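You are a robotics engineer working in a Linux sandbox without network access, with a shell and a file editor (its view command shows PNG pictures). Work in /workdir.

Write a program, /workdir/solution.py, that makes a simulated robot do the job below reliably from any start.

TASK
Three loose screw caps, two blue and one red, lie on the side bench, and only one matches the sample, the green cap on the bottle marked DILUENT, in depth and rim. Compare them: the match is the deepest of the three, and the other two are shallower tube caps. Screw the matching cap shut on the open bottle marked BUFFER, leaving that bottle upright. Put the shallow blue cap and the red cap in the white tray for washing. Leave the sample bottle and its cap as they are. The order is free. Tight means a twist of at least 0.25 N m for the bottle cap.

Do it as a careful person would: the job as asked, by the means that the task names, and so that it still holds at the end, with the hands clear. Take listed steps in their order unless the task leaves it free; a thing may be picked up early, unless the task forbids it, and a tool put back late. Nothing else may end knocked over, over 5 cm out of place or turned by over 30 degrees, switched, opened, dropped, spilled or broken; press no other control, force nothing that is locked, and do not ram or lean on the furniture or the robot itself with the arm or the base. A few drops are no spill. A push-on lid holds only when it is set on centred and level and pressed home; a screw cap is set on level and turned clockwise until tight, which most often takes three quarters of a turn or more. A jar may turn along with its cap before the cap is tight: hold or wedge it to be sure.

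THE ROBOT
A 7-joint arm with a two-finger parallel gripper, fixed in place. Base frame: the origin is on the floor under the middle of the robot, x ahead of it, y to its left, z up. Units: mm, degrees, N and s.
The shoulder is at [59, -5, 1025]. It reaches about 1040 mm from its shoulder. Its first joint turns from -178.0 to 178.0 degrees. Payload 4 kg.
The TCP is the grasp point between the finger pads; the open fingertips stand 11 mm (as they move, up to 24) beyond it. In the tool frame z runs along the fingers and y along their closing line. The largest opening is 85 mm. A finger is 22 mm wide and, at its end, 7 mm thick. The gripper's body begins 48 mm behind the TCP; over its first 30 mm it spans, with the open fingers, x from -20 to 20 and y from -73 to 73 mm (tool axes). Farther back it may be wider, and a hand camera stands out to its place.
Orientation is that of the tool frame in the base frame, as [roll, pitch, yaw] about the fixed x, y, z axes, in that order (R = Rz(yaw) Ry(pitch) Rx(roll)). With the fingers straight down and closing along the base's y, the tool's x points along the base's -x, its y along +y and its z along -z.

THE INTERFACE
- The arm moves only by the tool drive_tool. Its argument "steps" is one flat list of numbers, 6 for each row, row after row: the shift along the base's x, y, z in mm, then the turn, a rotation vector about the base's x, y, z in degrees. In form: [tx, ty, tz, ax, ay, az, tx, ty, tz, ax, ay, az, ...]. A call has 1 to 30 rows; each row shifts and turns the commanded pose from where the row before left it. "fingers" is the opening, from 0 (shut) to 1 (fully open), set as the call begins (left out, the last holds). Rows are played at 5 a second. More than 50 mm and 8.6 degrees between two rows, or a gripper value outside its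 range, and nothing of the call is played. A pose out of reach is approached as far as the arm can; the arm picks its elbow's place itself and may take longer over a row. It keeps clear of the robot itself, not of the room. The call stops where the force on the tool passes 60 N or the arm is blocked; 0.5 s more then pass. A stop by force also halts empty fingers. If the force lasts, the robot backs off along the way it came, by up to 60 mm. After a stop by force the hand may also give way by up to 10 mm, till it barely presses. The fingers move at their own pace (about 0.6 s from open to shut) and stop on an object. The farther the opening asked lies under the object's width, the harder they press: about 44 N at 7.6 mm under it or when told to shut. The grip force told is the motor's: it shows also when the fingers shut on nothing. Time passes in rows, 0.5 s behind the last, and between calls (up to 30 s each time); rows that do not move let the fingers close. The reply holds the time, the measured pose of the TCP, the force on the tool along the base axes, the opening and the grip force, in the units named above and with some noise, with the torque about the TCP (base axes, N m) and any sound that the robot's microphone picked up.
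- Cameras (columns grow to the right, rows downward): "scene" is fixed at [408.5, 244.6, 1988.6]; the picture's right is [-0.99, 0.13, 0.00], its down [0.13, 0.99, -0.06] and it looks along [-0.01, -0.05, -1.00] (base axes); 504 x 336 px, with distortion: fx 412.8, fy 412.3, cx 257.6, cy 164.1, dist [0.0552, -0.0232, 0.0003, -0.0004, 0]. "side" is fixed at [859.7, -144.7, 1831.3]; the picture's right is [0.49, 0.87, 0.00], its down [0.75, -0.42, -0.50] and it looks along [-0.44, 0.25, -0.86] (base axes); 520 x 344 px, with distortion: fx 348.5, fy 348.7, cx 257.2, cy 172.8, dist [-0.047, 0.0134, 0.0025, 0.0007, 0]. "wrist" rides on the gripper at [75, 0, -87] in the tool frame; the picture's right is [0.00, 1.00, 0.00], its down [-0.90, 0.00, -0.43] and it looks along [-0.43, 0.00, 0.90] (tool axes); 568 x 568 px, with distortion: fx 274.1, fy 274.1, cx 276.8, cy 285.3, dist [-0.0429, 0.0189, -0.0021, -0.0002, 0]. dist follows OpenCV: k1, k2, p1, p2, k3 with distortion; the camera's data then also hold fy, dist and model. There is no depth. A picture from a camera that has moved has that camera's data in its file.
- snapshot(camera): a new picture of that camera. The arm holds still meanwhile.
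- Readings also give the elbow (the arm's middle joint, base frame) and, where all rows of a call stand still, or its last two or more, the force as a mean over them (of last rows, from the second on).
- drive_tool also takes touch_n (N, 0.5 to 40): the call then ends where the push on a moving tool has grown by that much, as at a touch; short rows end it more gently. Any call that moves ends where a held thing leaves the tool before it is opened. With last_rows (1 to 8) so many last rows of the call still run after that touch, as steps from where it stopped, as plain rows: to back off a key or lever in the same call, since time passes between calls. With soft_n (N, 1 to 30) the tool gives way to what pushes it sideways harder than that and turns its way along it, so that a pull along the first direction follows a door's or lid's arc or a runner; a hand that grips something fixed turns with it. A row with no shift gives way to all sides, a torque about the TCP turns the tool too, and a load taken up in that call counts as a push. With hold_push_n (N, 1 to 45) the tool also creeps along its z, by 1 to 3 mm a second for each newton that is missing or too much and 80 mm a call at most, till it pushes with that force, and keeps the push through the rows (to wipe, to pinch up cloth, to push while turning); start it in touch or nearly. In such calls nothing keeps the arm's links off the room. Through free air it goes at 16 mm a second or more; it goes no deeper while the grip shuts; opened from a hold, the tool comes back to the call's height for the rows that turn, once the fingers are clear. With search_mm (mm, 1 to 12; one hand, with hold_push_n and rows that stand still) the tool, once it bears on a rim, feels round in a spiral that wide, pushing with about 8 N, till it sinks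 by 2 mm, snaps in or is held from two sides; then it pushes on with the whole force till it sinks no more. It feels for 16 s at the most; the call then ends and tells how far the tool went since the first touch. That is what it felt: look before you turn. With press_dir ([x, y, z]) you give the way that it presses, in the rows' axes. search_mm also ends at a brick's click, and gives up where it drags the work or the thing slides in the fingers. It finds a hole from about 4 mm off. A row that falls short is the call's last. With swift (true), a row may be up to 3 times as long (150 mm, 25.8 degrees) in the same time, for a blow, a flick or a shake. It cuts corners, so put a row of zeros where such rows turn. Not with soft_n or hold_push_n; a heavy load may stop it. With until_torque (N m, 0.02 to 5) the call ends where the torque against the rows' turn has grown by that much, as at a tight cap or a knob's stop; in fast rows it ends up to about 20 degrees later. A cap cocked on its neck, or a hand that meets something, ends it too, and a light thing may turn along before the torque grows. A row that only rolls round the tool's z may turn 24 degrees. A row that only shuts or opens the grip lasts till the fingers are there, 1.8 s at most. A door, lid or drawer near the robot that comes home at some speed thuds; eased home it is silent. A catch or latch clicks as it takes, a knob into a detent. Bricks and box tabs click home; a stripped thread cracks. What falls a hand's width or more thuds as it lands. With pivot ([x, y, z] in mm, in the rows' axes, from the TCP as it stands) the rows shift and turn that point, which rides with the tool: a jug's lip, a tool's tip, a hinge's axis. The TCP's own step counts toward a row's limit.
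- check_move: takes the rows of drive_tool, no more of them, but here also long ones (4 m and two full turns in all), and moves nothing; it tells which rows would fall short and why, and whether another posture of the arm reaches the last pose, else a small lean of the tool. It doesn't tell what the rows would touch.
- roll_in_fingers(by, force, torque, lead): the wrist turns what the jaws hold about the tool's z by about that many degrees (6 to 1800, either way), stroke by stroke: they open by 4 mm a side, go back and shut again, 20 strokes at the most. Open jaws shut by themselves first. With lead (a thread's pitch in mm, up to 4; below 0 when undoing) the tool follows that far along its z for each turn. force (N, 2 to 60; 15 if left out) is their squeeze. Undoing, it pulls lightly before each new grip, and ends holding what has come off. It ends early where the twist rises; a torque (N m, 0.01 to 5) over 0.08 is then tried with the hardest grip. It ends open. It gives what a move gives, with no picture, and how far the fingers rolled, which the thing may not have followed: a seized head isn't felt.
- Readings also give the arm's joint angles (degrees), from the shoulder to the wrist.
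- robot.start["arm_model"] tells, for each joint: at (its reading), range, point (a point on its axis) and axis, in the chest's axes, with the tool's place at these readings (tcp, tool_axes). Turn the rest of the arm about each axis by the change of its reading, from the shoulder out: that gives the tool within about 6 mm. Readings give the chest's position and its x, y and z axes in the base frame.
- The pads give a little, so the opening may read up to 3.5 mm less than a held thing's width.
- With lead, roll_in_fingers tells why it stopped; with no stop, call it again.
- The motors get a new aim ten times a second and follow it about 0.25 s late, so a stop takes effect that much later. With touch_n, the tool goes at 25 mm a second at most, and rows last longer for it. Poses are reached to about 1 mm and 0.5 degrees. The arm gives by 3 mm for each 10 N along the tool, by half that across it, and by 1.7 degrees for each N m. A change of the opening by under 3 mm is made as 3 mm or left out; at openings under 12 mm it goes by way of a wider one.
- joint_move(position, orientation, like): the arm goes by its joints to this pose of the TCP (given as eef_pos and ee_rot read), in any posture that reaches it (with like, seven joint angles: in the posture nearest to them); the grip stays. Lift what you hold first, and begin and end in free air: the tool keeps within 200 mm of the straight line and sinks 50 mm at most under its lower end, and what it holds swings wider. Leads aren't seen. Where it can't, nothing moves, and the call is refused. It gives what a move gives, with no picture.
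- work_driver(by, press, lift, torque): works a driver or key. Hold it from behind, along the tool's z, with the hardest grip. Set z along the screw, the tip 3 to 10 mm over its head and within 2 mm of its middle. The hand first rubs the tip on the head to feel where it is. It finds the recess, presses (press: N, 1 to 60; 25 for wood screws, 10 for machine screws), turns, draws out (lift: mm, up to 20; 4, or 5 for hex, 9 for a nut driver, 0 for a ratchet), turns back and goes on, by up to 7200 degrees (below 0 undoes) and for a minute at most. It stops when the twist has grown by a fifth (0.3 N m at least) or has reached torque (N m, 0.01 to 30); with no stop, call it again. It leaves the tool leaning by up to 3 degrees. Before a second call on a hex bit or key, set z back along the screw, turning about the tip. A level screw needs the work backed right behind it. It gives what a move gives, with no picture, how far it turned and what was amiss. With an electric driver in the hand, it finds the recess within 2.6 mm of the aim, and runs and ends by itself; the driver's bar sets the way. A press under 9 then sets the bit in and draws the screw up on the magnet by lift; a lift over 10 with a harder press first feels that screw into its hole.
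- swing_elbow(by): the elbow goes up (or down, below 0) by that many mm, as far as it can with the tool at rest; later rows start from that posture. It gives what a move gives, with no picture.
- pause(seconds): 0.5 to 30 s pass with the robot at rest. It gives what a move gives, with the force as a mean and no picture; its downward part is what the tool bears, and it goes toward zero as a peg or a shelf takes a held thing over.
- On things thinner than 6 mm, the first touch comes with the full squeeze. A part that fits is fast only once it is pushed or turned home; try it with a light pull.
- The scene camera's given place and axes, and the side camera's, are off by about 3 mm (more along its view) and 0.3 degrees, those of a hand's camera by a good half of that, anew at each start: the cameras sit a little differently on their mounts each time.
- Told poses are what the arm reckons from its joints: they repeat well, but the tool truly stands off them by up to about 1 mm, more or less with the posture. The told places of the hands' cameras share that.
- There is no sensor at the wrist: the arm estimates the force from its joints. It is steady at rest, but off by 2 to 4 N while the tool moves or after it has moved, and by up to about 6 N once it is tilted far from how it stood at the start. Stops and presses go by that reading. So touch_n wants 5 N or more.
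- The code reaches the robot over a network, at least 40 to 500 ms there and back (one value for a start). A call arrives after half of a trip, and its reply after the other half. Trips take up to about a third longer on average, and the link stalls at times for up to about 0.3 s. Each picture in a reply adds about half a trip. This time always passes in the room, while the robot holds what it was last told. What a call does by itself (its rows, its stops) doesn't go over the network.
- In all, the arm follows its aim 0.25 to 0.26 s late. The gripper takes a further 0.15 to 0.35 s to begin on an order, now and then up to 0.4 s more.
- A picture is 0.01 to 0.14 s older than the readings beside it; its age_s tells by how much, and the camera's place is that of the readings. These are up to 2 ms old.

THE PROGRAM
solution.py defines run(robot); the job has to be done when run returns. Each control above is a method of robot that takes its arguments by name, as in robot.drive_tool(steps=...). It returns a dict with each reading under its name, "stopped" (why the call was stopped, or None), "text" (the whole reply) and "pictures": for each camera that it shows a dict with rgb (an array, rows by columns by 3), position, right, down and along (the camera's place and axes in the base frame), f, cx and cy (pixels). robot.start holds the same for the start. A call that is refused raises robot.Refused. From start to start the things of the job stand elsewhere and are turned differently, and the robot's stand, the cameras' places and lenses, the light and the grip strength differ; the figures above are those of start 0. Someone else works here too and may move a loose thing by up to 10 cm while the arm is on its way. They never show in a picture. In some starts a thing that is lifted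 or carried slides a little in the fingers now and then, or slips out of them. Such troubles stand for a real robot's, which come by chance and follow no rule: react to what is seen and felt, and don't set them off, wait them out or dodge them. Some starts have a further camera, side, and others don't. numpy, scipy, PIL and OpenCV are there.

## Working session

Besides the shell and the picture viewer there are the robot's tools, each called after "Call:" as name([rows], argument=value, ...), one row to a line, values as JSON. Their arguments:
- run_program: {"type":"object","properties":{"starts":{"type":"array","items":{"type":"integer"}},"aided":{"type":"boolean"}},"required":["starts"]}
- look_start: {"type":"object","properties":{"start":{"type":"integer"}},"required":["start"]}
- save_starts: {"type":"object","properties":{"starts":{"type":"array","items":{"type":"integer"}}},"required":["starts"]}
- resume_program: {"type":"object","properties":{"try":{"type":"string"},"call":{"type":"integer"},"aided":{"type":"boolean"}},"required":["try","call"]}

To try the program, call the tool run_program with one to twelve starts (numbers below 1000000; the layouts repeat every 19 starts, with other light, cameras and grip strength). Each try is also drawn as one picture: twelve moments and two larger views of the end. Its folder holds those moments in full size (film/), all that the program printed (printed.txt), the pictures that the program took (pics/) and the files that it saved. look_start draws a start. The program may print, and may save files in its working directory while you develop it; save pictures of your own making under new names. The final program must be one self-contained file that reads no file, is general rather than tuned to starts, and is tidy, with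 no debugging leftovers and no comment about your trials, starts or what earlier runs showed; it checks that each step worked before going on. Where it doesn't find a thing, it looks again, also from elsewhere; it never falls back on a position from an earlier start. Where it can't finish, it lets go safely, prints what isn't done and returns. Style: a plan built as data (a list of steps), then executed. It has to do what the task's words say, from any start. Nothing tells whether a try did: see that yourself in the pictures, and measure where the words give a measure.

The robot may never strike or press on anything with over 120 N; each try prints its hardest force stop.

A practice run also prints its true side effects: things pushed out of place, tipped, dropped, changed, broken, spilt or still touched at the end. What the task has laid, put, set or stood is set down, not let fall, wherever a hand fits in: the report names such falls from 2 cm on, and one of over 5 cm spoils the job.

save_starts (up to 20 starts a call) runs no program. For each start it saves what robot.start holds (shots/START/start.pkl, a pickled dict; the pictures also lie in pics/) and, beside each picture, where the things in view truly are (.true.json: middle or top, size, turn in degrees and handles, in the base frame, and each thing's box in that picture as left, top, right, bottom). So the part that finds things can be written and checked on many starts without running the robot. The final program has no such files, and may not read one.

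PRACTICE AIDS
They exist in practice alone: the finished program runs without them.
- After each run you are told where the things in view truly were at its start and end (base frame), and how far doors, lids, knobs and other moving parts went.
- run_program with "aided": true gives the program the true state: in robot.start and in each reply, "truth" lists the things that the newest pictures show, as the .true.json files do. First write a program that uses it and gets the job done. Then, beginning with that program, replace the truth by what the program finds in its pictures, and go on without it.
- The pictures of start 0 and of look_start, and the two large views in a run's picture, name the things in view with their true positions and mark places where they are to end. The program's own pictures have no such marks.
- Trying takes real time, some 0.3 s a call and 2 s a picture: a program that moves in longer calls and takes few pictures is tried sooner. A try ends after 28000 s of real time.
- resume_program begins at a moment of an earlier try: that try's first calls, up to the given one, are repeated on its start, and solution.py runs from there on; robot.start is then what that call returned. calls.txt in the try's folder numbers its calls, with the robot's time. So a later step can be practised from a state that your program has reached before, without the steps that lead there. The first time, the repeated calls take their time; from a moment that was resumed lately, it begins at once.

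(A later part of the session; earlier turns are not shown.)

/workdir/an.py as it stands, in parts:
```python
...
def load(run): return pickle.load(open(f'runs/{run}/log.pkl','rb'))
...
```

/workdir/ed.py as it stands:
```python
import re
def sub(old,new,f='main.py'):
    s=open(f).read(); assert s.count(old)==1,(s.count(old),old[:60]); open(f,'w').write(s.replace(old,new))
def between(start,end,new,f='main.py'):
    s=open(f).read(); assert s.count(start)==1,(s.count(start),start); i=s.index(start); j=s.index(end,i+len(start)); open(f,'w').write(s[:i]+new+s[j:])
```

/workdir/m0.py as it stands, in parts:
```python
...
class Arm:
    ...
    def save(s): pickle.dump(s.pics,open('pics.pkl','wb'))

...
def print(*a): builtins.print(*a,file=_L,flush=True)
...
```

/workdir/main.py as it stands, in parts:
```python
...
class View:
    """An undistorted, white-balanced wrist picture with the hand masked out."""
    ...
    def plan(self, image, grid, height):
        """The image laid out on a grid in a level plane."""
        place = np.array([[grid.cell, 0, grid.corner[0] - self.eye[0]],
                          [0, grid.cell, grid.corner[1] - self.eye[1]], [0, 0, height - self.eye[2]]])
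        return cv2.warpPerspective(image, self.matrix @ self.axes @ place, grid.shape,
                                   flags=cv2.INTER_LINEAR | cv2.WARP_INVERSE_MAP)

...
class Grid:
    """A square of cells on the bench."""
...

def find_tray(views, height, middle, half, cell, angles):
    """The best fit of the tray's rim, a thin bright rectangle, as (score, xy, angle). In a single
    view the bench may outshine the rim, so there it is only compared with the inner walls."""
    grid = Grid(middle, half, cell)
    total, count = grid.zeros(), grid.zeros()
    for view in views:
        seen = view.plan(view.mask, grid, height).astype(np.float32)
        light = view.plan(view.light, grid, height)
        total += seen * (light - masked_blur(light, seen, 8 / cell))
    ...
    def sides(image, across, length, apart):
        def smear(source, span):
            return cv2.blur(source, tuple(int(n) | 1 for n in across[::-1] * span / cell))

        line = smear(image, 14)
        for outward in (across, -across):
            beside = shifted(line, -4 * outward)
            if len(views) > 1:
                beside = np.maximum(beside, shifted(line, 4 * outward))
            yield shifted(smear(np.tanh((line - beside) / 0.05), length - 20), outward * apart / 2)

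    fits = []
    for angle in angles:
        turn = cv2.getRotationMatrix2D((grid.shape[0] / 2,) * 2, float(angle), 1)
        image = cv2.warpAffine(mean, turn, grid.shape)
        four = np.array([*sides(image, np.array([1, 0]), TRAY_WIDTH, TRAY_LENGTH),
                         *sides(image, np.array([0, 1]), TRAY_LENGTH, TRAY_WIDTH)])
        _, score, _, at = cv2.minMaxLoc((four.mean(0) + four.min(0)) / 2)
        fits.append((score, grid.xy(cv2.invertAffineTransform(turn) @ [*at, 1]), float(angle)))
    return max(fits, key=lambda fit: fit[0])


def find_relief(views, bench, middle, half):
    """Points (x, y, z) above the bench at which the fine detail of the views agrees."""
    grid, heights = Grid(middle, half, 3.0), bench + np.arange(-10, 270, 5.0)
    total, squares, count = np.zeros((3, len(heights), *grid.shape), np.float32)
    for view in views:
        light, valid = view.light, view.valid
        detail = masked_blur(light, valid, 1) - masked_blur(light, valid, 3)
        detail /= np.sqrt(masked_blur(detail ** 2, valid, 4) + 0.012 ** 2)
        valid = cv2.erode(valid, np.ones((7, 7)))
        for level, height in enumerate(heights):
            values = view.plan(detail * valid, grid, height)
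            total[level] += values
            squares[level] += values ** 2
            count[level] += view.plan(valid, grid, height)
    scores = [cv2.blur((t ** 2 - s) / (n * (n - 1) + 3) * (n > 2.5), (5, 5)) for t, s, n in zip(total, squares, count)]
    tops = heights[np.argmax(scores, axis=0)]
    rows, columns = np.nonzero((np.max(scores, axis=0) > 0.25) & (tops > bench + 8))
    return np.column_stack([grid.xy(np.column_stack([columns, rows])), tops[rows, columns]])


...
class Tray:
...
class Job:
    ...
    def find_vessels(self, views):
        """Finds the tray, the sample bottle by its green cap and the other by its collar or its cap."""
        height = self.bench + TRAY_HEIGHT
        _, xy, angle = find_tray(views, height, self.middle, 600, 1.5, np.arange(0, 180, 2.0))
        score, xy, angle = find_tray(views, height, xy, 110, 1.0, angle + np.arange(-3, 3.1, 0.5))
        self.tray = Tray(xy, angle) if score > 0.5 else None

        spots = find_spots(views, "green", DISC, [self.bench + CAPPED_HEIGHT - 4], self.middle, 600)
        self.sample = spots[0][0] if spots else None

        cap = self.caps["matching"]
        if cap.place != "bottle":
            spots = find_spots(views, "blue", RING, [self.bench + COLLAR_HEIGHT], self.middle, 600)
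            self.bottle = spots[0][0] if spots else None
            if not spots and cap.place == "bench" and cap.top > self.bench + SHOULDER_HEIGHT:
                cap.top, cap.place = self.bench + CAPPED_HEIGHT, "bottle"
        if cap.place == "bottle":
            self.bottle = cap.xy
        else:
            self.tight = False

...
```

Call:
resume_program(try="048_start888123", call=198, aided=true)

```text
start 888123: the program ran to its end; ended at 456 s after 55 calls; force stops 0; side effects: none; picture: runs/054_start888123/film.png
truly, at the start (base frame, mm): buffer bottle middle [591.0, 508.0, 966.0], turned -147.0 degrees; tall tube cap middle [665.0, 113.0, 906.0], turned -135.0 degrees; reagent reservoir middle [347.0, 527.0, 921.0], turned -150.0 degrees; tall tube cap middle [665.0, 226.0, 906.0], turned -135.0 degrees; diluent bottle middle [963.0, 246.0, 966.0], turned 16.0 degrees; bottle cap middle [551.0, 255.0, 908.0], turned -135.0 degrees; stirrer plate stir dial middle [685.0, 296.0, 950.0], turned to 0.0 degrees (shut 0.0, open 180.0); stirrer plate heat dial middle [621.0, 360.0, 950.0], turned to 270.0 degrees (shut 270.0, open 0.0)
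truly, at the end (base frame, mm): buffer bottle middle [591.0, 507.0, 966.0], turned 127.0 degrees; tall tube cap middle [369.0, 538.0, 910.0], turned -124.0 degrees; reagent reservoir middle [347.0, 527.0, 921.0], turned -150.0 degrees; tall tube cap middle [328.0, 513.0, 910.0], turned -146.0 degrees; diluent bottle middle [963.0, 246.0, 966.0], turned 16.0 degrees; bottle cap middle [591.0, 507.0, 1029.0], turned 40.0 degrees; stirrer plate heat dial middle [621.0, 360.0, 950.0], turned to 270.0 degrees (shut 270.0, open 0.0); stirrer plate middle [753.0, 428.0, 950.0], turned -45.0 degrees; tall tube middle [498.0, 548.0, 959.0], turned -135.0 degrees; conical flask middle [608.0, 651.0, 972.0], turned -45.0 degrees; stirrer plate stir dial middle [685.0, 296.0, 950.0], turned to 0.0 degrees (shut 0.0, open 180.0); tall tube stand middle [460.0, 587.0, 925.0], turned -135.0 degrees; tall tube middle [421.0, 626.0, 959.0], turned -135.0 degrees; measuring cylinder middle [551.0, 792.0, 1025.0], turned -45.0 degrees; stirrer plate cord middle [940.0, 491.0, 922.0]; stirrer plate plug middle [996.0, 473.0, 1030.0], turned -45.0 degrees
truly, parts that move: stirrer plate stir dial turns from 0 (shut) to 180 (open) degrees: 0 at the start, 0 to 0 on the way, 0 at the end; stirrer plate heat dial turns from 270 (shut) to 0 (open) degrees: 270 at the start, 270 to 270 on the way, 270 at the end; lab balance tare button slides from 0 (shut) to 2 (open) mm: -0 at the start, -0 to -0 on the way, -0 at the end
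    379.1 [ 466.  426. 1085.] 85.1 [([498.0, 391.0, 966.0], 0)]
    385.0 [ 533.  354. 1086.] 85.1 [([498.0, 391.0, 966.0], 0)]
    395.1 [ 495.  387. 1044.] 34.6 [([499.0, 391.0, 967.0], 0)]
    398.2 [ 505.  399. 1054.] 34.6 [([508.0, 403.0, 976.0], 1)]
    399.7 [ 515.  414. 1053.] 34.6 [([518.0, 417.0, 976.0], 0)]
    401.4 [ 525.  425. 1054.] 34.6 [([528.0, 429.0, 976.0], 1)]
    403.1 [ 536.  439. 1055.] 34.6 [([541.0, 444.0, 967.0], 0)]
    412.4 [ 506.  480. 1086.] 60.2 [([541.0, 444.0, 966.0], 0)]
    419.1 [ 574.  406. 1086.] 60.2 [([541.0, 444.0, 966.0], 0)]
    429.6 [ 537.  440. 1044.] 34.6 [([541.0, 444.0, 966.0], 0)]
    432.6 [ 547.  453. 1053.] 34.6 [([551.0, 456.0, 975.0], 0)]
    434.2 [ 558.  465. 1054.] 34.6 [([562.0, 469.0, 976.0], 0)]
    435.6 [ 567.  479. 1053.] 34.6 [([571.0, 482.0, 975.0], 0)]
    437.1 [ 577.  492. 1054.] 34.6 [([581.0, 495.0, 976.0], 0)]
    438.5 [ 588.  504. 1054.] 34.6 [([591.0, 507.0, 976.0], 1)]
    450.0 [ 556.  544. 1086.] 60.5 [([591.0, 507.0, 966.0], 0)]
    455.9 [ 626.  472. 1086.] 60.5 [([591.0, 507.0, 966.0], 0)]
```

```bash
cd /workdir && cat > inj_b.py <<'E'


_run=run
def run(robot):
    import sys
    count={}
    span=blue_span
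    last=[None]
    def spy_span(view):
        s=span(view); last[0]=s; return s
    globals()['blue_span']=spy_span
    out=[]
    class R:
        start=robot.start; Refused=robot.Refused
        def __getattr__(s,name):
            def call(**k):
                f=sys._getframe(1); st=[]
                while f: st.append(f.f_code.co_name); f=f.f_back
                if 'carry_toward' in st and name=='drive_tool' and 'go' in st and 'touch_n' in k and s.w<40:
                    key='fetch_bottle' in st
                    count[key]=count.get(key,0)+1
                    if count[key]==3:
                        robot.drive_tool(steps=[0]*6,fingers=(s.w+5)/85); robot.drive_tool(steps=[0]*6,fingers=0); out.append('SLIDE')
                r=getattr(robot,name)(**k)
                if name!='snapshot': s.w=r['grip_width']
                elif 'carry_toward' in st:
                    t=r.get('truth') or []; t=t.get('things',t) if isinstance(t,dict) else t
                    out.append(' '.join(f"z{x['centre'][2]:.0f}t{x['tilt']}" for x in t if x['name']=='buffer bottle'))
                elif 'carry_bottle' in st: out.append('|')
                return r
            return call
    R.w=85
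    _run(R()); print(*out)
E
cat main.py inj_b.py > solution.py
```

```text
(no output)
```

Call:
run_program(starts=[118,120,121,130], aided=true)

```text
start 118: the program ran to its end; ended at 586 s after 360 calls; force stops 0; side effects: none; picture: runs/055_start118/film.png
truly, at the start (base frame, mm): buffer bottle middle [555.0, 449.0, 966.0], turned 104.0 degrees; tall tube cap middle [629.0, 78.0, 906.0], turned -135.0 degrees; reagent reservoir middle [289.0, 363.0, 921.0], turned -113.0 degrees; tall tube cap middle [629.0, 191.0, 906.0], turned -135.0 degrees; diluent bottle middle [958.0, 253.0, 966.0], turned 154.0 degrees; bottle cap middle [516.0, 219.0, 908.0], turned -135.0 degrees; stirrer plate heat dial middle [586.0, 324.0, 950.0], turned to 270.0 degrees (shut 270.0, open 0.0); stirrer plate stir dial middle [649.0, 261.0, 950.0], turned to 0.0 degrees (shut 0.0, open 180.0)
truly, at the end (base frame, mm): buffer bottle middle [555.0, 449.0, 966.0], turned 20.0 degrees; tall tube cap middle [280.0, 340.0, 910.0], turned -76.0 degrees; reagent reservoir middle [289.0, 363.0, 921.0], turned -113.0 degrees; tall tube cap middle [300.0, 385.0, 910.0], turned 23.0 degrees; diluent bottle middle [958.0, 253.0, 966.0], turned 154.0 degrees
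truly, parts that move: stirrer plate heat dial turns from 270 (shut) to 0 (open) degrees: 270 at the start, 270 to 270 on the way, 270 at the end; stirrer plate stir dial turns from 0 (shut) to 180 (open) degrees: 0 at the start, 0 to 0 on the way, 0 at the end; bench cleaner bottle trigger turns from 0 (shut) to 20 (open) degrees: -0 at the start, -0 to -0 on the way, -0 at the end; lab balance tare button slides from 0 (shut) to 2 (open) mm: -0 at the start, -0 to -0 on the way, -0 at the end
Trying to screw the matching cap on the bottle: the open bottle is not where it should be.
The cap took a twist of about 0.40 N m.
Done.
z967t0 z977t1 z977t0 SLIDE z968t5 | z966t0 z977t0 z977t1 z976t1 | | z966t0 z976t1 z977t0 SLIDE z967t0 | | z967t0 z976t0 z974t0 | |

start 120: the program ran to its end; ended at 565 s after 349 calls; force stops 0; side effects: none; picture: runs/055_start120/film.png
truly, at the start (base frame, mm): buffer bottle middle [591.0, 508.0, 966.0], turned -147.0 degrees; tall tube cap middle [665.0, 113.0, 906.0], turned -135.0 degrees; reagent reservoir middle [347.0, 527.0, 921.0], turned -150.0 degrees; tall tube cap middle [665.0, 226.0, 906.0], turned -135.0 degrees; diluent bottle middle [963.0, 246.0, 966.0], turned 16.0 degrees; bottle cap middle [551.0, 255.0, 908.0], turned -135.0 degrees
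truly, at the end (base frame, mm): buffer bottle middle [591.0, 507.0, 966.0], turned 125.0 degrees; tall tube cap middle [369.0, 538.0, 910.0], turned -124.0 degrees; reagent reservoir middle [347.0, 527.0, 921.0], turned -150.0 degrees; tall tube cap middle [328.0, 513.0, 910.0], turned -155.0 degrees; diluent bottle middle [963.0, 246.0, 966.0], turned 16.0 degrees
truly, parts that move: stirrer plate stir dial turns from 0 (shut) to 180 (open) degrees: 0 at the start, 0 to 0 on the way, 0 at the end; stirrer plate heat dial turns from 270 (shut) to 0 (open) degrees: 270 at the start, 270 to 270 on the way, 270 at the end; bench cleaner bottle trigger turns from 0 (shut) to 20 (open) degrees: -0 at the start, -0 to -0 on the way, -0 at the end; lab balance tare button slides from 0 (shut) to 2 (open) mm: -0 at the start, -0 to -0 on the way, -0 at the end
The cap took a twist of about 0.28 N m.
Done.
z966t0 z976t1 z976t0 SLIDE z967t0 | | z967t0 z977t1 z974t0 | | z967t0 z976t1 z977t0 z977t1 z976t0 | | z966t0 z976t0 z977t0 SLIDE z967t0 | | z966t0 z976t0 z977t0 z977t0 z977t0 z977t0 z977t1 | |

start 121: the program ran to its end; ended at 587 s after 319 calls; force stops 0; side effects: none; picture: runs/055_start121/film.png
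truly, at the start (base frame, mm): buffer bottle middle [517.0, 431.0, 966.0], turned 125.0 degrees; tall tube cap middle [559.0, 7.0, 906.0], turned -135.0 degrees; reagent reservoir middle [204.0, 277.0, 921.0], turned -60.0 degrees; tall tube cap middle [559.0, 120.0, 906.0], turned -135.0 degrees; diluent bottle middle [862.0, 186.0, 966.0], turned -153.0 degrees; bottle cap middle [445.0, 149.0, 908.0], turned -135.0 degrees; stirrer plate heat dial middle [515.0, 254.0, 950.0], turned to 270.0 degrees (shut 270.0, open 0.0); stirrer plate stir dial middle [579.0, 190.0, 950.0], turned to 0.0 degrees (shut 0.0, open 180.0); tall tube middle [392.0, 442.0, 959.0], turned -135.0 degrees
truly, at the end (base frame, mm): buffer bottle middle [519.0, 431.0, 966.0], turned 39.0 degrees; tall tube cap middle [193.0, 299.0, 910.0], turned -15.0 degrees; reagent reservoir middle [204.0, 277.0, 921.0], turned -60.0 degrees; tall tube cap middle [217.0, 256.0, 910.0], turned -88.0 degrees; diluent bottle middle [862.0, 186.0, 966.0], turned -153.0 degrees
truly, parts that move: stirrer plate heat dial turns from 270 (shut) to 0 (open) degrees: 270 at the start, 270 to 270 on the way, 270 at the end; stirrer plate stir dial turns from 0 (shut) to 180 (open) degrees: 0 at the start, 0 to 0 on the way, 0 at the end; bench cleaner bottle trigger turns from 0 (shut) to 20 (open) degrees: -0 at the start, -0 to -0 on the way, -0 at the end; lab balance tare button slides from 0 (shut) to 2 (open) mm: -0 at the start, -0 to -0 on the way, -0 at the end
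Trying to screw the matching cap on the bottle: what was held has left the fingers.
The cap took a twist of about 0.35 N m.
Done.
z967t0 z978t1 z977t1 SLIDE z967t0 z976t0 z976t0 | |

start 130: the program ran to its end; ended at 684 s after 394 calls; force stops 0; side effects: none; picture: runs/055_start130/film.png
truly, at the start (base frame, mm): buffer bottle middle [555.0, 455.0, 966.0], turned -64.0 degrees; tall tube cap middle [629.0, 78.0, 906.0], turned -135.0 degrees; reagent reservoir middle [370.0, 433.0, 921.0], turned 62.0 degrees; tall tube cap middle [629.0, 191.0, 906.0], turned -135.0 degrees; diluent bottle middle [845.0, 79.0, 966.0], turned 83.0 degrees; tall tube middle [463.0, 513.0, 959.0], turned -135.0 degrees; bottle cap middle [516.0, 219.0, 908.0], turned -135.0 degrees; stirrer plate heat dial middle [586.0, 324.0, 950.0], turned to 270.0 degrees (shut 270.0, open 0.0); sponge middle [191.0, 545.0, 916.0]; tall tube stand middle [424.0, 552.0, 925.0], turned -135.0 degrees; tall tube middle [385.0, 591.0, 959.0], turned -135.0 degrees; stirrer plate stir dial middle [649.0, 261.0, 950.0], turned to 0.0 degrees (shut 0.0, open 180.0); bench cleaner bottle middle [269.0, 721.0, 1012.0], turned -65.0 degrees
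truly, at the end (base frame, mm): buffer bottle middle [555.0, 453.0, 966.0], turned -149.0 degrees; tall tube cap middle [361.0, 414.0, 910.0], turned 117.0 degrees; reagent reservoir middle [371.0, 433.0, 921.0], turned 62.0 degrees; tall tube cap middle [383.0, 454.0, 910.0], turned -126.0 degrees; diluent bottle middle [845.0, 79.0, 966.0], turned 83.0 degrees
truly, parts that move: stirrer plate heat dial turns from 270 (shut) to 0 (open) degrees: 270 at the start, 270 to 270 on the way, 270 at the end; stirrer plate stir dial turns from 0 (shut) to 180 (open) degrees: 0 at the start, 0 to 0 on the way, 0 at the end; bench cleaner bottle trigger turns from 0 (shut) to 20 (open) degrees: -0 at the start, -0 to -0 on the way, -0 at the end; lab balance tare button slides from 0 (shut) to 2 (open) mm: -0 at the start, -0 to -0 on the way, -0 at the end
Trying to put the shallow cap in the tray: what was held has left the fingers.
The cap took a twist of about 0.28 N m.
Done.
z967t0 z976t1 z977t0 SLIDE z967t3 | | z967t0 z977t0 z976t0 z976t0 z976t0 | | z967t0 z967t1 | | z967t0 z976t0 SLIDE z967t0 | | z966t0 z976t1 z977t0 z977t0 z976t0 | |
```

```bash
cd /workdir && awk 'length>120' main.py | wc -l; cp main.py main_v8.py && cp main.py solution.py && python -c "
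print([(n,n%19) for n in (2284,31412,409991,52117,660001,7345,81258,93061)])"
```

```text
0
[(2284, 4), (31412, 5), (409991, 9), (52117, 0), (660001, 17), (7345, 11), (81258, 14), (93061, 18)]
```

Call:
run_program(starts=[2284,31412,409991,52117,660001,7345,81258,93061])

```text
start 2284: the program ran to its end; ended at 477 s after 298 calls; force stops 0; side effects: none; picture: runs/056_start2284/film.png
truly, at the start (base frame, mm): buffer bottle middle [555.0, 449.0, 966.0], turned 104.0 degrees; tall tube cap middle [629.0, 78.0, 906.0], turned -135.0 degrees; reagent reservoir middle [289.0, 363.0, 921.0], turned -113.0 degrees; tall tube cap middle [629.0, 191.0, 906.0], turned -135.0 degrees; diluent bottle middle [958.0, 253.0, 966.0], turned 154.0 degrees; bottle cap middle [516.0, 219.0, 908.0], turned -135.0 degrees; stirrer plate heat dial middle [586.0, 324.0, 950.0], turned to 270.0 degrees (shut 270.0, open 0.0); stirrer plate stir dial middle [649.0, 261.0, 950.0], turned to 0.0 degrees (shut 0.0, open 180.0)
truly, at the end (base frame, mm): buffer bottle middle [556.0, 449.0, 966.0], turned 19.0 degrees; tall tube cap middle [280.0, 340.0, 910.0], turned -76.0 degrees; reagent reservoir middle [289.0, 363.0, 921.0], turned -113.0 degrees; tall tube cap middle [300.0, 385.0, 910.0], turned 23.0 degrees; diluent bottle middle [958.0, 253.0, 966.0], turned 154.0 degrees
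truly, parts that move: stirrer plate heat dial turns from 270 (shut) to 0 (open) degrees: 270 at the start, 270 to 270 on the way, 270 at the end; stirrer plate stir dial turns from 0 (shut) to 180 (open) degrees: 0 at the start, 0 to 0 on the way, 0 at the end; bench cleaner bottle trigger turns from 0 (shut) to 20 (open) degrees: -0 at the start, -0 to -0 on the way, -0 at the end; lab balance tare button slides from 0 (shut) to 2 (open) mm: -0 at the start, -0 to -0 on the way, -0 at the end
The cap took a twist of about 0.35 N m.
Done.

start 31412: the program ran to its end; ended at 474 s after 224 calls; force stops 0; side effects: none; picture: runs/056_start31412/film.png
truly, at the start (base frame, mm): buffer bottle middle [558.0, 301.0, 966.0], turned 18.0 degrees; tall tube cap middle [700.0, 78.0, 906.0], turned -135.0 degrees; reagent reservoir middle [437.0, 414.0, 921.0], turned -170.0 degrees; tall tube cap middle [700.0, 191.0, 906.0], turned -135.0 degrees; diluent bottle middle [858.0, 86.0, 966.0], turned -104.0 degrees
truly, at the end (base frame, mm): buffer bottle middle [558.0, 300.0, 966.0], turned -66.0 degrees; tall tube cap middle [413.0, 410.0, 910.0], turned -133.0 degrees; reagent reservoir middle [437.0, 415.0, 921.0], turned -170.0 degrees; tall tube cap middle [462.0, 418.0, 910.0], turned -172.0 degrees; diluent bottle middle [858.0, 86.0, 966.0], turned -104.0 degrees; bottle cap middle [858.0, 86.0, 1028.0], turned -104.0 degrees
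truly, parts that move: stirrer plate stir dial turns from 0 (shut) to 180 (open) degrees: 0 at the start, 0 to 0 on the way, 0 at the end; stirrer plate heat dial turns from 270 (shut) to 0 (open) degrees: 270 at the start, 270 to 270 on the way, 270 at the end; bench cleaner bottle trigger turns from 0 (shut) to 20 (open) degrees: -0 at the start, -0 to -0 on the way, -0 at the end; lab balance tare button slides from 0 (shut) to 2 (open) mm: -0 at the start, -0 to -0 on the way, -0 at the end
The cap took a twist of about 0.42 N m.
Done.

start 409991: the program ran to its end; ended at 394 s after 228 calls; force stops 0; side effects: none; picture: runs/056_start409991/film.png
truly, at the start (base frame, mm): buffer bottle middle [442.0, 292.0, 966.0], turned 4.0 degrees; tall tube cap middle [559.0, -64.0, 906.0], turned -135.0 degrees; reagent reservoir middle [283.0, 249.0, 921.0], turned 32.0 degrees; tall tube cap middle [559.0, 49.0, 906.0], turned -135.0 degrees; diluent bottle middle [707.0, 31.0, 966.0], turned -125.0 degrees; tall tube middle [315.0, 449.0, 959.0], turned -135.0 degrees; tall tube middle [392.0, 371.0, 959.0], turned -135.0 degrees; sponge middle [120.0, 403.0, 916.0]; tall tube stand middle [354.0, 410.0, 925.0], turned -135.0 degrees; bench cleaner bottle middle [198.0, 580.0, 1012.0], turned -65.0 degrees; bench cleaner bottle trigger middle [185.0, 608.0, 1080.0], turned to -0.0 degrees (shut 0.0, open 20.0); stirrer plate heat dial middle [515.0, 183.0, 950.0], turned to 270.0 degrees (shut 270.0, open 0.0); conical flask middle [502.0, 474.0, 972.0], turned -45.0 degrees; bottle cap middle [445.0, 78.0, 908.0], turned -135.0 degrees; measuring cylinder middle [445.0, 615.0, 1025.0], turned -45.0 degrees; stirrer plate stir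 dial middle [579.0, 119.0, 950.0], turned to 0.0 degrees (shut 0.0, open 180.0)
truly, at the end (base frame, mm): buffer bottle middle [443.0, 290.0, 966.0], turned -81.0 degrees; tall tube cap middle [304.0, 260.0, 910.0], turned -96.0 degrees; reagent reservoir middle [283.0, 249.0, 921.0], turned 32.0 degrees; tall tube cap middle [263.0, 234.0, 910.0], turned -139.0 degrees; diluent bottle middle [707.0, 31.0, 966.0], turned -125.0 degrees; bottle cap middle [707.0, 31.0, 1028.0], turned -125.0 degrees
truly, parts that move: bench cleaner bottle trigger turns from 0 (shut) to 20 (open) degrees: -0 at the start, -0 to -0 on the way, -0 at the end; stirrer plate heat dial turns from 270 (shut) to 0 (open) degrees: 270 at the start, 270 to 270 on the way, 270 at the end; stirrer plate stir dial turns from 0 (shut) to 180 (open) degrees: 0 at the start, 0 to 0 on the way, 0 at the end; lab balance tare button slides from 0 (shut) to 2 (open) mm: -0 at the start, -0 to -0 on the way, -0 at the end
The cap took a twist of about 0.46 N m.
Done.

start 52117: the program ran to its end; ended at 397 s after 225 calls; force stops 0; side effects: none; picture: runs/056_start52117/film.png
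truly, at the start (base frame, mm): buffer bottle middle [428.0, 267.0, 966.0], turned -29.0 degrees; tall tube cap middle [629.0, 78.0, 906.0], turned -135.0 degrees; reagent reservoir middle [298.0, 442.0, 921.0], turned -30.0 degrees; tall tube cap middle [629.0, 191.0, 906.0], turned -135.0 degrees; diluent bottle middle [729.0, -43.0, 966.0], turned -31.0 degrees; bottle cap middle [516.0, 219.0, 908.0], turned -135.0 degrees; stirrer plate heat dial middle [586.0, 324.0, 950.0], turned to 270.0 degrees (shut 270.0, open 0.0); stirrer plate stir dial middle [649.0, 261.0, 950.0], turned to 0.0 degrees (shut 0.0, open 180.0); bottle cap middle [729.0, -43.0, 1028.0], turned -31.0 degrees
truly, at the end (base frame, mm): buffer bottle middle [432.0, 263.0, 966.0], turned -114.0 degrees; tall tube cap middle [319.0, 428.0, 910.0], turned -174.0 degrees; reagent reservoir middle [298.0, 442.0, 921.0], turned -30.0 degrees; tall tube cap middle [277.0, 453.0, 910.0], turned -33.0 degrees; diluent bottle middle [729.0, -43.0, 966.0], turned -31.0 degrees; bottle cap middle [729.0, -43.0, 1028.0], turned -31.0 degrees; bottle cap middle [432.0, 263.0, 1029.0], turned 37.0 degrees
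truly, parts that move: stirrer plate heat dial turns from 270 (shut) to 0 (open) degrees: 270 at the start, 270 to 270 on the way, 270 at the end; stirrer plate stir dial turns from 0 (shut) to 180 (open) degrees: 0 at the start, 0 to 0 on the way, 0 at the end; bench cleaner bottle trigger turns from 0 (shut) to 20 (open) degrees: -0 at the start, -0 to -0 on the way, -0 at the end; lab balance tare button slides from 0 (shut) to 2 (open) mm: -0 at the start, -0 to -0 on the way, -0 at the end
The cap took a twist of about 0.40 N m.
Done.

start 660001: the program ran to its end; ended at 489 s after 258 calls; force stops 0; side effects: none; picture: runs/056_start660001/film.png
truly, at the start (base frame, mm): buffer bottle middle [284.0, 175.0, 966.0], turned -129.0 degrees; tall tube cap middle [523.0, 43.0, 906.0], turned -135.0 degrees; reagent reservoir middle [201.0, 343.0, 921.0], turned 46.0 degrees; tall tube cap middle [523.0, 156.0, 906.0], turned -135.0 degrees; diluent bottle middle [740.0, 159.0, 966.0], turned 175.0 degrees; stirrer plate heat dial middle [480.0, 289.0, 950.0], turned to 270.0 degrees (shut 270.0, open 0.0); bottle cap middle [410.0, 184.0, 908.0], turned -135.0 degrees; stirrer plate stir dial middle [543.0, 225.0, 950.0], turned to 0.0 degrees (shut 0.0, open 180.0); tall tube middle [357.0, 477.0, 959.0], turned -135.0 degrees; stirrer plate middle [611.0, 357.0, 950.0], turned -45.0 degrees; tall tube stand middle [318.0, 516.0, 925.0], turned -135.0 degrees; tall tube middle [279.0, 555.0, 959.0], turned -135.0 degrees; bottle cap middle [740.0, 159.0, 1028.0], turned 175.0 degrees; conical flask middle [467.0, 580.0, 972.0], turned -45.0 degrees
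truly, at the end (base frame, mm): buffer bottle middle [285.0, 173.0, 966.0], turned 147.0 degrees; tall tube cap middle [185.0, 325.0, 910.0], turned -95.0 degrees; reagent reservoir middle [201.0, 343.0, 921.0], turned 46.0 degrees; tall tube cap middle [219.0, 359.0, 910.0], turned -129.0 degrees; diluent bottle middle [740.0, 159.0, 966.0], turned 175.0 degrees
truly, parts that move: stirrer plate heat dial turns from 270 (shut) to 0 (open) degrees: 270 at the start, 270 to 270 on the way, 270 at the end; stirrer plate stir dial turns from 0 (shut) to 180 (open) degrees: 0 at the start, 0 to 0 on the way, 0 at the end; lab balance tare button slides from 0 (shut) to 2 (open) mm: -0 at the start, -0 to -0 on the way, -0 at the end; lab balance side door slides from 0 (shut) to 108 (open) mm: 0 at the start, 0 to 0 on the way, 0 at the end; bench cleaner bottle trigger turns from 0 (shut) to 20 (open) degrees: -0 at the start, -0 to -0 on the way, -0 at the end
Trying to put the red cap in the tray: the tray was not found.
The cap took a twist of about 0.33 N m.
Done.

start 7345: the program ran to its end; ended at 405 s after 218 calls; force stops 0; side effects: none; picture: runs/056_start7345/film.png
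truly, at the start (base frame, mm): buffer bottle middle [305.0, 296.0, 966.0], turned -56.0 degrees; tall tube cap middle [629.0, 78.0, 906.0], turned -135.0 degrees; reagent reservoir middle [421.0, 352.0, 921.0], turned -31.0 degrees; tall tube cap middle [629.0, 191.0, 906.0], turned -135.0 degrees; diluent bottle middle [876.0, 309.0, 966.0], turned 134.0 degrees; bottle cap middle [516.0, 219.0, 908.0], turned -135.0 degrees
truly, at the end (base frame, mm): buffer bottle middle [309.0, 295.0, 966.0], turned -140.0 degrees; tall tube cap middle [400.0, 363.0, 910.0], turned -179.0 degrees; reagent reservoir middle [421.0, 352.0, 921.0], turned -31.0 degrees; tall tube cap middle [445.0, 337.0, 910.0], turned 123.0 degrees; diluent bottle middle [876.0, 309.0, 966.0], turned 134.0 degrees; stirrer plate stir dial middle [649.0, 261.0, 950.0], turned to 0.0 degrees (shut 0.0, open 180.0)
truly, parts that move: stirrer plate stir dial turns from 0 (shut) to 180 (open) degrees: 0 at the start, 0 to 0 on the way, 0 at the end; stirrer plate heat dial turns from 270 (shut) to 0 (open) degrees: 270 at the start, 270 to 270 on the way, 270 at the end; bench cleaner bottle trigger turns from 0 (shut) to 20 (open) degrees: -0 at the start, -0 to -0 on the way, -0 at the end; lab balance tare button slides from 0 (shut) to 2 (open) mm: -0 at the start, -0 to -0 on the way, -0 at the end
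The cap took a twist of about 0.38 N m.
Done.

start 81258: the program ran to its end; ended at 376 s after 220 calls; force stops 0; side effects: none; picture: runs/056_start81258/film.png
truly, at the start (base frame, mm): buffer bottle middle [308.0, 178.0, 966.0], turned -120.0 degrees; tall tube cap middle [523.0, 43.0, 906.0], turned -135.0 degrees; reagent reservoir middle [261.0, 332.0, 921.0], turned 76.0 degrees; tall tube cap middle [523.0, 156.0, 906.0], turned -135.0 degrees; diluent bottle middle [826.0, 234.0, 966.0], turned 179.0 degrees; bottle cap middle [410.0, 184.0, 908.0], turned -135.0 degrees; stirrer plate stir dial middle [543.0, 225.0, 950.0], turned to 0.0 degrees (shut 0.0, open 180.0); stirrer plate heat dial middle [480.0, 289.0, 950.0], turned to 270.0 degrees (shut 270.0, open 0.0); stirrer plate middle [611.0, 357.0, 950.0], turned -45.0 degrees
truly, at the end (base frame, mm): buffer bottle middle [307.0, 172.0, 966.0], turned 155.0 degrees; tall tube cap middle [256.0, 308.0, 910.0], turned -65.0 degrees; reagent reservoir middle [261.0, 332.0, 921.0], turned 76.0 degrees; tall tube cap middle [268.0, 354.0, 910.0], turned -148.0 degrees; diluent bottle middle [826.0, 234.0, 966.0], turned 179.0 degrees; lab balance tare button middle [892.0, -84.0, 961.0], slid to -0.0 (shut 0.0, open 2.0); rack record card middle [849.0, -283.0, 900.0], turned -43.0 degrees
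truly, parts that move: stirrer plate stir dial turns from 0 (shut) to 180 (open) degrees: 0 at the start, 0 to 0 on the way, 0 at the end; stirrer plate heat dial turns from 270 (shut) to 0 (open) degrees: 270 at the start, 270 to 270 on the way, 270 at the end; lab balance tare button slides from 0 (shut) to 2 (open) mm: -0 at the start, -0 to -0 on the way, -0 at the end; bench cleaner bottle trigger turns from 0 (shut) to 20 (open) degrees: -0 at the start, -0 to -0 on the way, -0 at the end; lab balance side door slides from 0 (shut) to 108 (open) mm: 0 at the start, 0 to 0 on the way, 0 at the end
The cap took a twist of about 0.38 N m.
Done.

start 93061: the program ran to its end; ended at 403 s after 230 calls; force stops 0; side effects: none; picture: runs/056_start93061/film.png
truly, at the start (base frame, mm): buffer bottle middle [418.0, 436.0, 966.0], turned -36.0 degrees; tall tube cap middle [629.0, 149.0, 906.0], turned -135.0 degrees; reagent reservoir middle [262.0, 470.0, 921.0], turned 111.0 degrees; tall tube cap middle [629.0, 262.0, 906.0], turned -135.0 degrees; diluent bottle middle [825.0, 165.0, 966.0], turned -62.0 degrees; bottle cap middle [516.0, 290.0, 908.0], turned -135.0 degrees; stirrer plate stir dial middle [649.0, 331.0, 950.0], turned to 0.0 degrees (shut 0.0, open 180.0); stirrer plate heat dial middle [586.0, 395.0, 950.0], turned to 270.0 degrees (shut 270.0, open 0.0)
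truly, at the end (base frame, mm): buffer bottle middle [416.0, 434.0, 966.0], turned -121.0 degrees; tall tube cap middle [272.0, 447.0, 910.0], turned -39.0 degrees; reagent reservoir middle [262.0, 470.0, 921.0], turned 111.0 degrees; tall tube cap middle [254.0, 494.0, 910.0], turned -95.0 degrees; diluent bottle middle [825.0, 165.0, 966.0], turned -62.0 degrees; bottle cap middle [825.0, 165.0, 1028.0], turned -62.0 degrees
truly, parts that move: stirrer plate stir dial turns from 0 (shut) to 180 (open) degrees: 0 at the start, 0 to 0 on the way, 0 at the end; stirrer plate heat dial turns from 270 (shut) to 0 (open) degrees: 270 at the start, 270 to 270 on the way, 270 at the end; bench cleaner bottle trigger turns from 0 (shut) to 20 (open) degrees: -0 at the start, -0 to -0 on the way, -0 at the end; lab balance tare button slides from 0 (shut) to 2 (open) mm: -0 at the start, -0 to -0 on the way, -0 at the end
The cap took a twist of about 0.42 N m.
Done.
```

```bash
cd /workdir && cat > t61.py <<'E'
import sys,glob,json,numpy as np,main,cv2
from PIL import Image
from scipy.spatial.transform import Rotation
def views_of(run,lo,hi):
    fs=sorted(glob.glob(f'runs/{run}/pics/*_wrist.json'))[1:][lo:hi]
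    out=[]
    T=np.array([[0,1,0],[-0.9026,0,-0.4305],[-0.4305,0,0.9026]])
    for f in fs:
        p=json.load(open(f)); p['rgb']=np.array(Image.open(f[:-5]+'.png').convert('RGB'))
        C=np.array([p['right'],p['down'],p['along']]); R=Rotation.from_matrix(C.T@T)
        class A: pass
        a=A(); a.rotation=R; a.position=np.array(p['position'])-R.apply([75,0,-87]); a.opening=85.
        out.append(main.View(p,a))
    return out
if __name__=='__main__':
    run=sys.argv[1]; V=views_of(run,0,20)
    sc=json.load(open(f'runs/{run}/pics/000_scene.json')); eye,al=np.array(sc['position']),np.array(sc['along']); mid=(eye+al*(900-eye[2])/al[2])[:2]
    for h in (939,940.5,942,943.5,945):
        s,xy,a=main.find_tray(V,h,mid,600,1.5,np.arange(0,180,2.0))
        s2,xy2,a2=main.find_tray(V,h,xy,110,1.0,a+np.arange(-3,3.1,.5))
        s3,xy3,a3=main.find_tray(V,h,np.array([201,343.]),110,1.0,46+np.arange(-3,3.1,.5))
        print(h,round(s,2),xy.round(),a,'|',round(s2,2),xy2.round(),a2,'| true',round(s3,2),xy3.round(),a3)
    g=main.Grid([201,343],130,0.6); t=0;c=0
    for v in V:
        m=v.plan(v.mask,g,942).astype(np.float32); t=t+v.plan(v.rgb,g,942)*m[...,None]; c=c+m
    ims=[(t/np.maximum(c,1)[...,None]).astype(np.uint8),np.repeat((c*25).clip(0,255).astype(np.uint8)[...,None],3,2)]
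    Image.fromarray(np.hstack(ims)).save('v/tray.png')
E
python t61.py 056_start660001
```

```text
939 0.28 [201. 338.] 48.0 | 0.45 [201. 338.] 46.5 | true 0.39 [201. 339.] 46.0
940.5 0.31 [201. 338.] 48.0 | 0.41 [201. 339.] 46.0 | true 0.45 [201. 339.] 46.5
942 0.29 [200. 340.] 46.0 | 0.42 [201. 340.] 46.5 | true 0.39 [200. 339.] 47.0
943.5 0.33 [200. 340.] 46.0 | 0.41 [201. 340.] 46.5 | true 0.41 [201. 340.] 46.5
945 0.38 [200. 340.] 46.0 | 0.37 [202. 340.] 46.5 | true 0.37 [201. 340.] 47.0
```

View /workdir/v/tray.png

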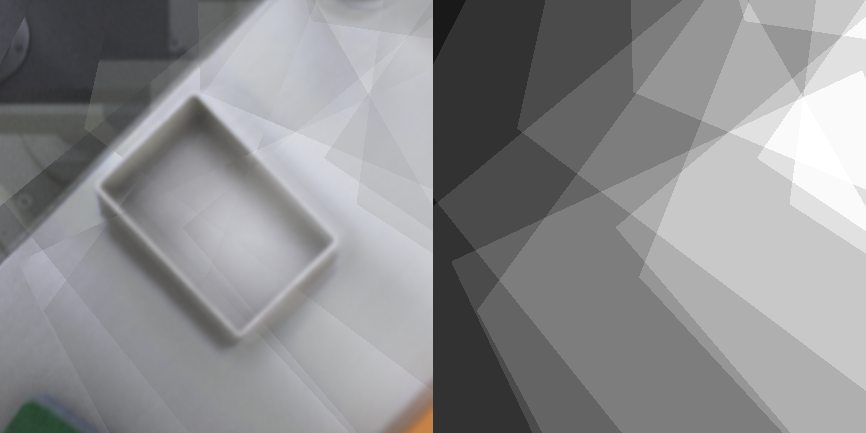

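```bash
cd /workdir && nproc && cat > t62.py <<'E'
import sys,glob,json,numpy as np,main,cv2
from multiprocessing import Pool
from t61 import views_of
src=open('main.py').read()
s=src[src.index('def find_tray'):src.index('def find_relief')]
s=s.replace('def find_tray(views, height, middle, half, cell, angles):','def ft(views, height, middle, half, cell, angles, both=True, skip=None):').replace('if len(views) > 1:','if both:')
s=s.replace('_, score, _, at = cv2.minMaxLoc((four.mean(0) + four.min(0)) / 2)','''S=((four.mean(0) + four.min(0)) / 2).astype(np.float32)
        if skip is not None: cv2.circle(S,tuple(int(v) for v in turn@[*((skip-grid.corner)/cell),1]),int(30/cell),-1,-1)
        _, score, _, at = cv2.minMaxLoc(S)''')
exec(s,main.__dict__)
def one(run):
    cv2.setNumThreads(1)
    V=views_of(run,0,20)
    sc=json.load(open(f'runs/{run}/pics/000_scene.json')); eye,al=np.array(sc['position']),np.array(sc['along']); mid=(eye+al*(900-eye[2])/al[2])[:2]
    h=942
    s,xy,a=main.ft(V,h,mid,600,1.5,np.arange(0,180,2.0))
    f,fxy,fa=main.ft(V,h,mid,600,1.5,np.arange(0,180,2.0),skip=xy)
    A=np.arange(-3,3.1,.5)
    return run,[round(x,2) for x in (s,f,main.ft(V,h,xy,110,1.,a+A)[0],main.ft(V,h,fxy,110,1.,fa+A,skip=xy)[0],main.ft(V,h,xy,110,1.,a+A,False)[0],main.ft(V,h,fxy,110,1.,fa+A,False,skip=xy)[0])]
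runs=[r[5:] for p in ('045','046','047','048','056') for r in sorted(glob.glob(f'runs/{p}_*'))]
with Pool(4) as P: R=P.map(one,runs)
M=np.array([r[1] for r in R])
print('coarse true/false, fine true/false, inner-only true/false')
print('min',M.min(0),'\nmed',np.median(M,0),'\nmax',M.max(0))
for i in np.argsort(M[:,2])[:6]: print(R[i])
E
timeout 570 python t62.py
```

```text
2
coarse true/false, fine true/false, inner-only true/false
min [0.29 0.11 0.42 0.14 0.79 0.19] 
med [0.83 0.16 0.95 0.19 0.98 0.24] 
max [0.96 0.21 0.99 0.26 1.   0.45]
('056_start660001', [0.29, 0.15, 0.42, 0.22, 0.99, 0.26])
('047_start96', [0.46, 0.14, 0.53, 0.15, 0.93, 0.22])
('045_start76', [0.53, 0.15, 0.78, 0.18, 0.79, 0.24])
('047_start93', [0.63, 0.18, 0.79, 0.19, 1.0, 0.29])
('056_start2284', [0.67, 0.21, 0.82, 0.24, 0.85, 0.45])
('048_start555019', [0.74, 0.15, 0.82, 0.17, 0.99, 0.27])
```

```bash
cd /workdir && python - <<'E'
from ed import *
sub('Tray(xy, angle) if score > 0.5 else None','Tray(xy, angle) if score > 0.33 else None')
E
cp main.py main_v9.py && cp main.py solution.py && python -c "
import random
random.seed(5)
print([19*random.randrange(100,50000)+l for l in (1,2,3,6,7,8,10,12)]); print([19*random.randrange(100,50000)+l for l in (13,15,16,17,4,9,11,5)])"
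```

```text
[777519, 319962, 925550, 448330, 861638, 923199, 813799, 661896]
[38013, 581700, 312015, 810006, 66466, 197210, 142872, 464840]
```

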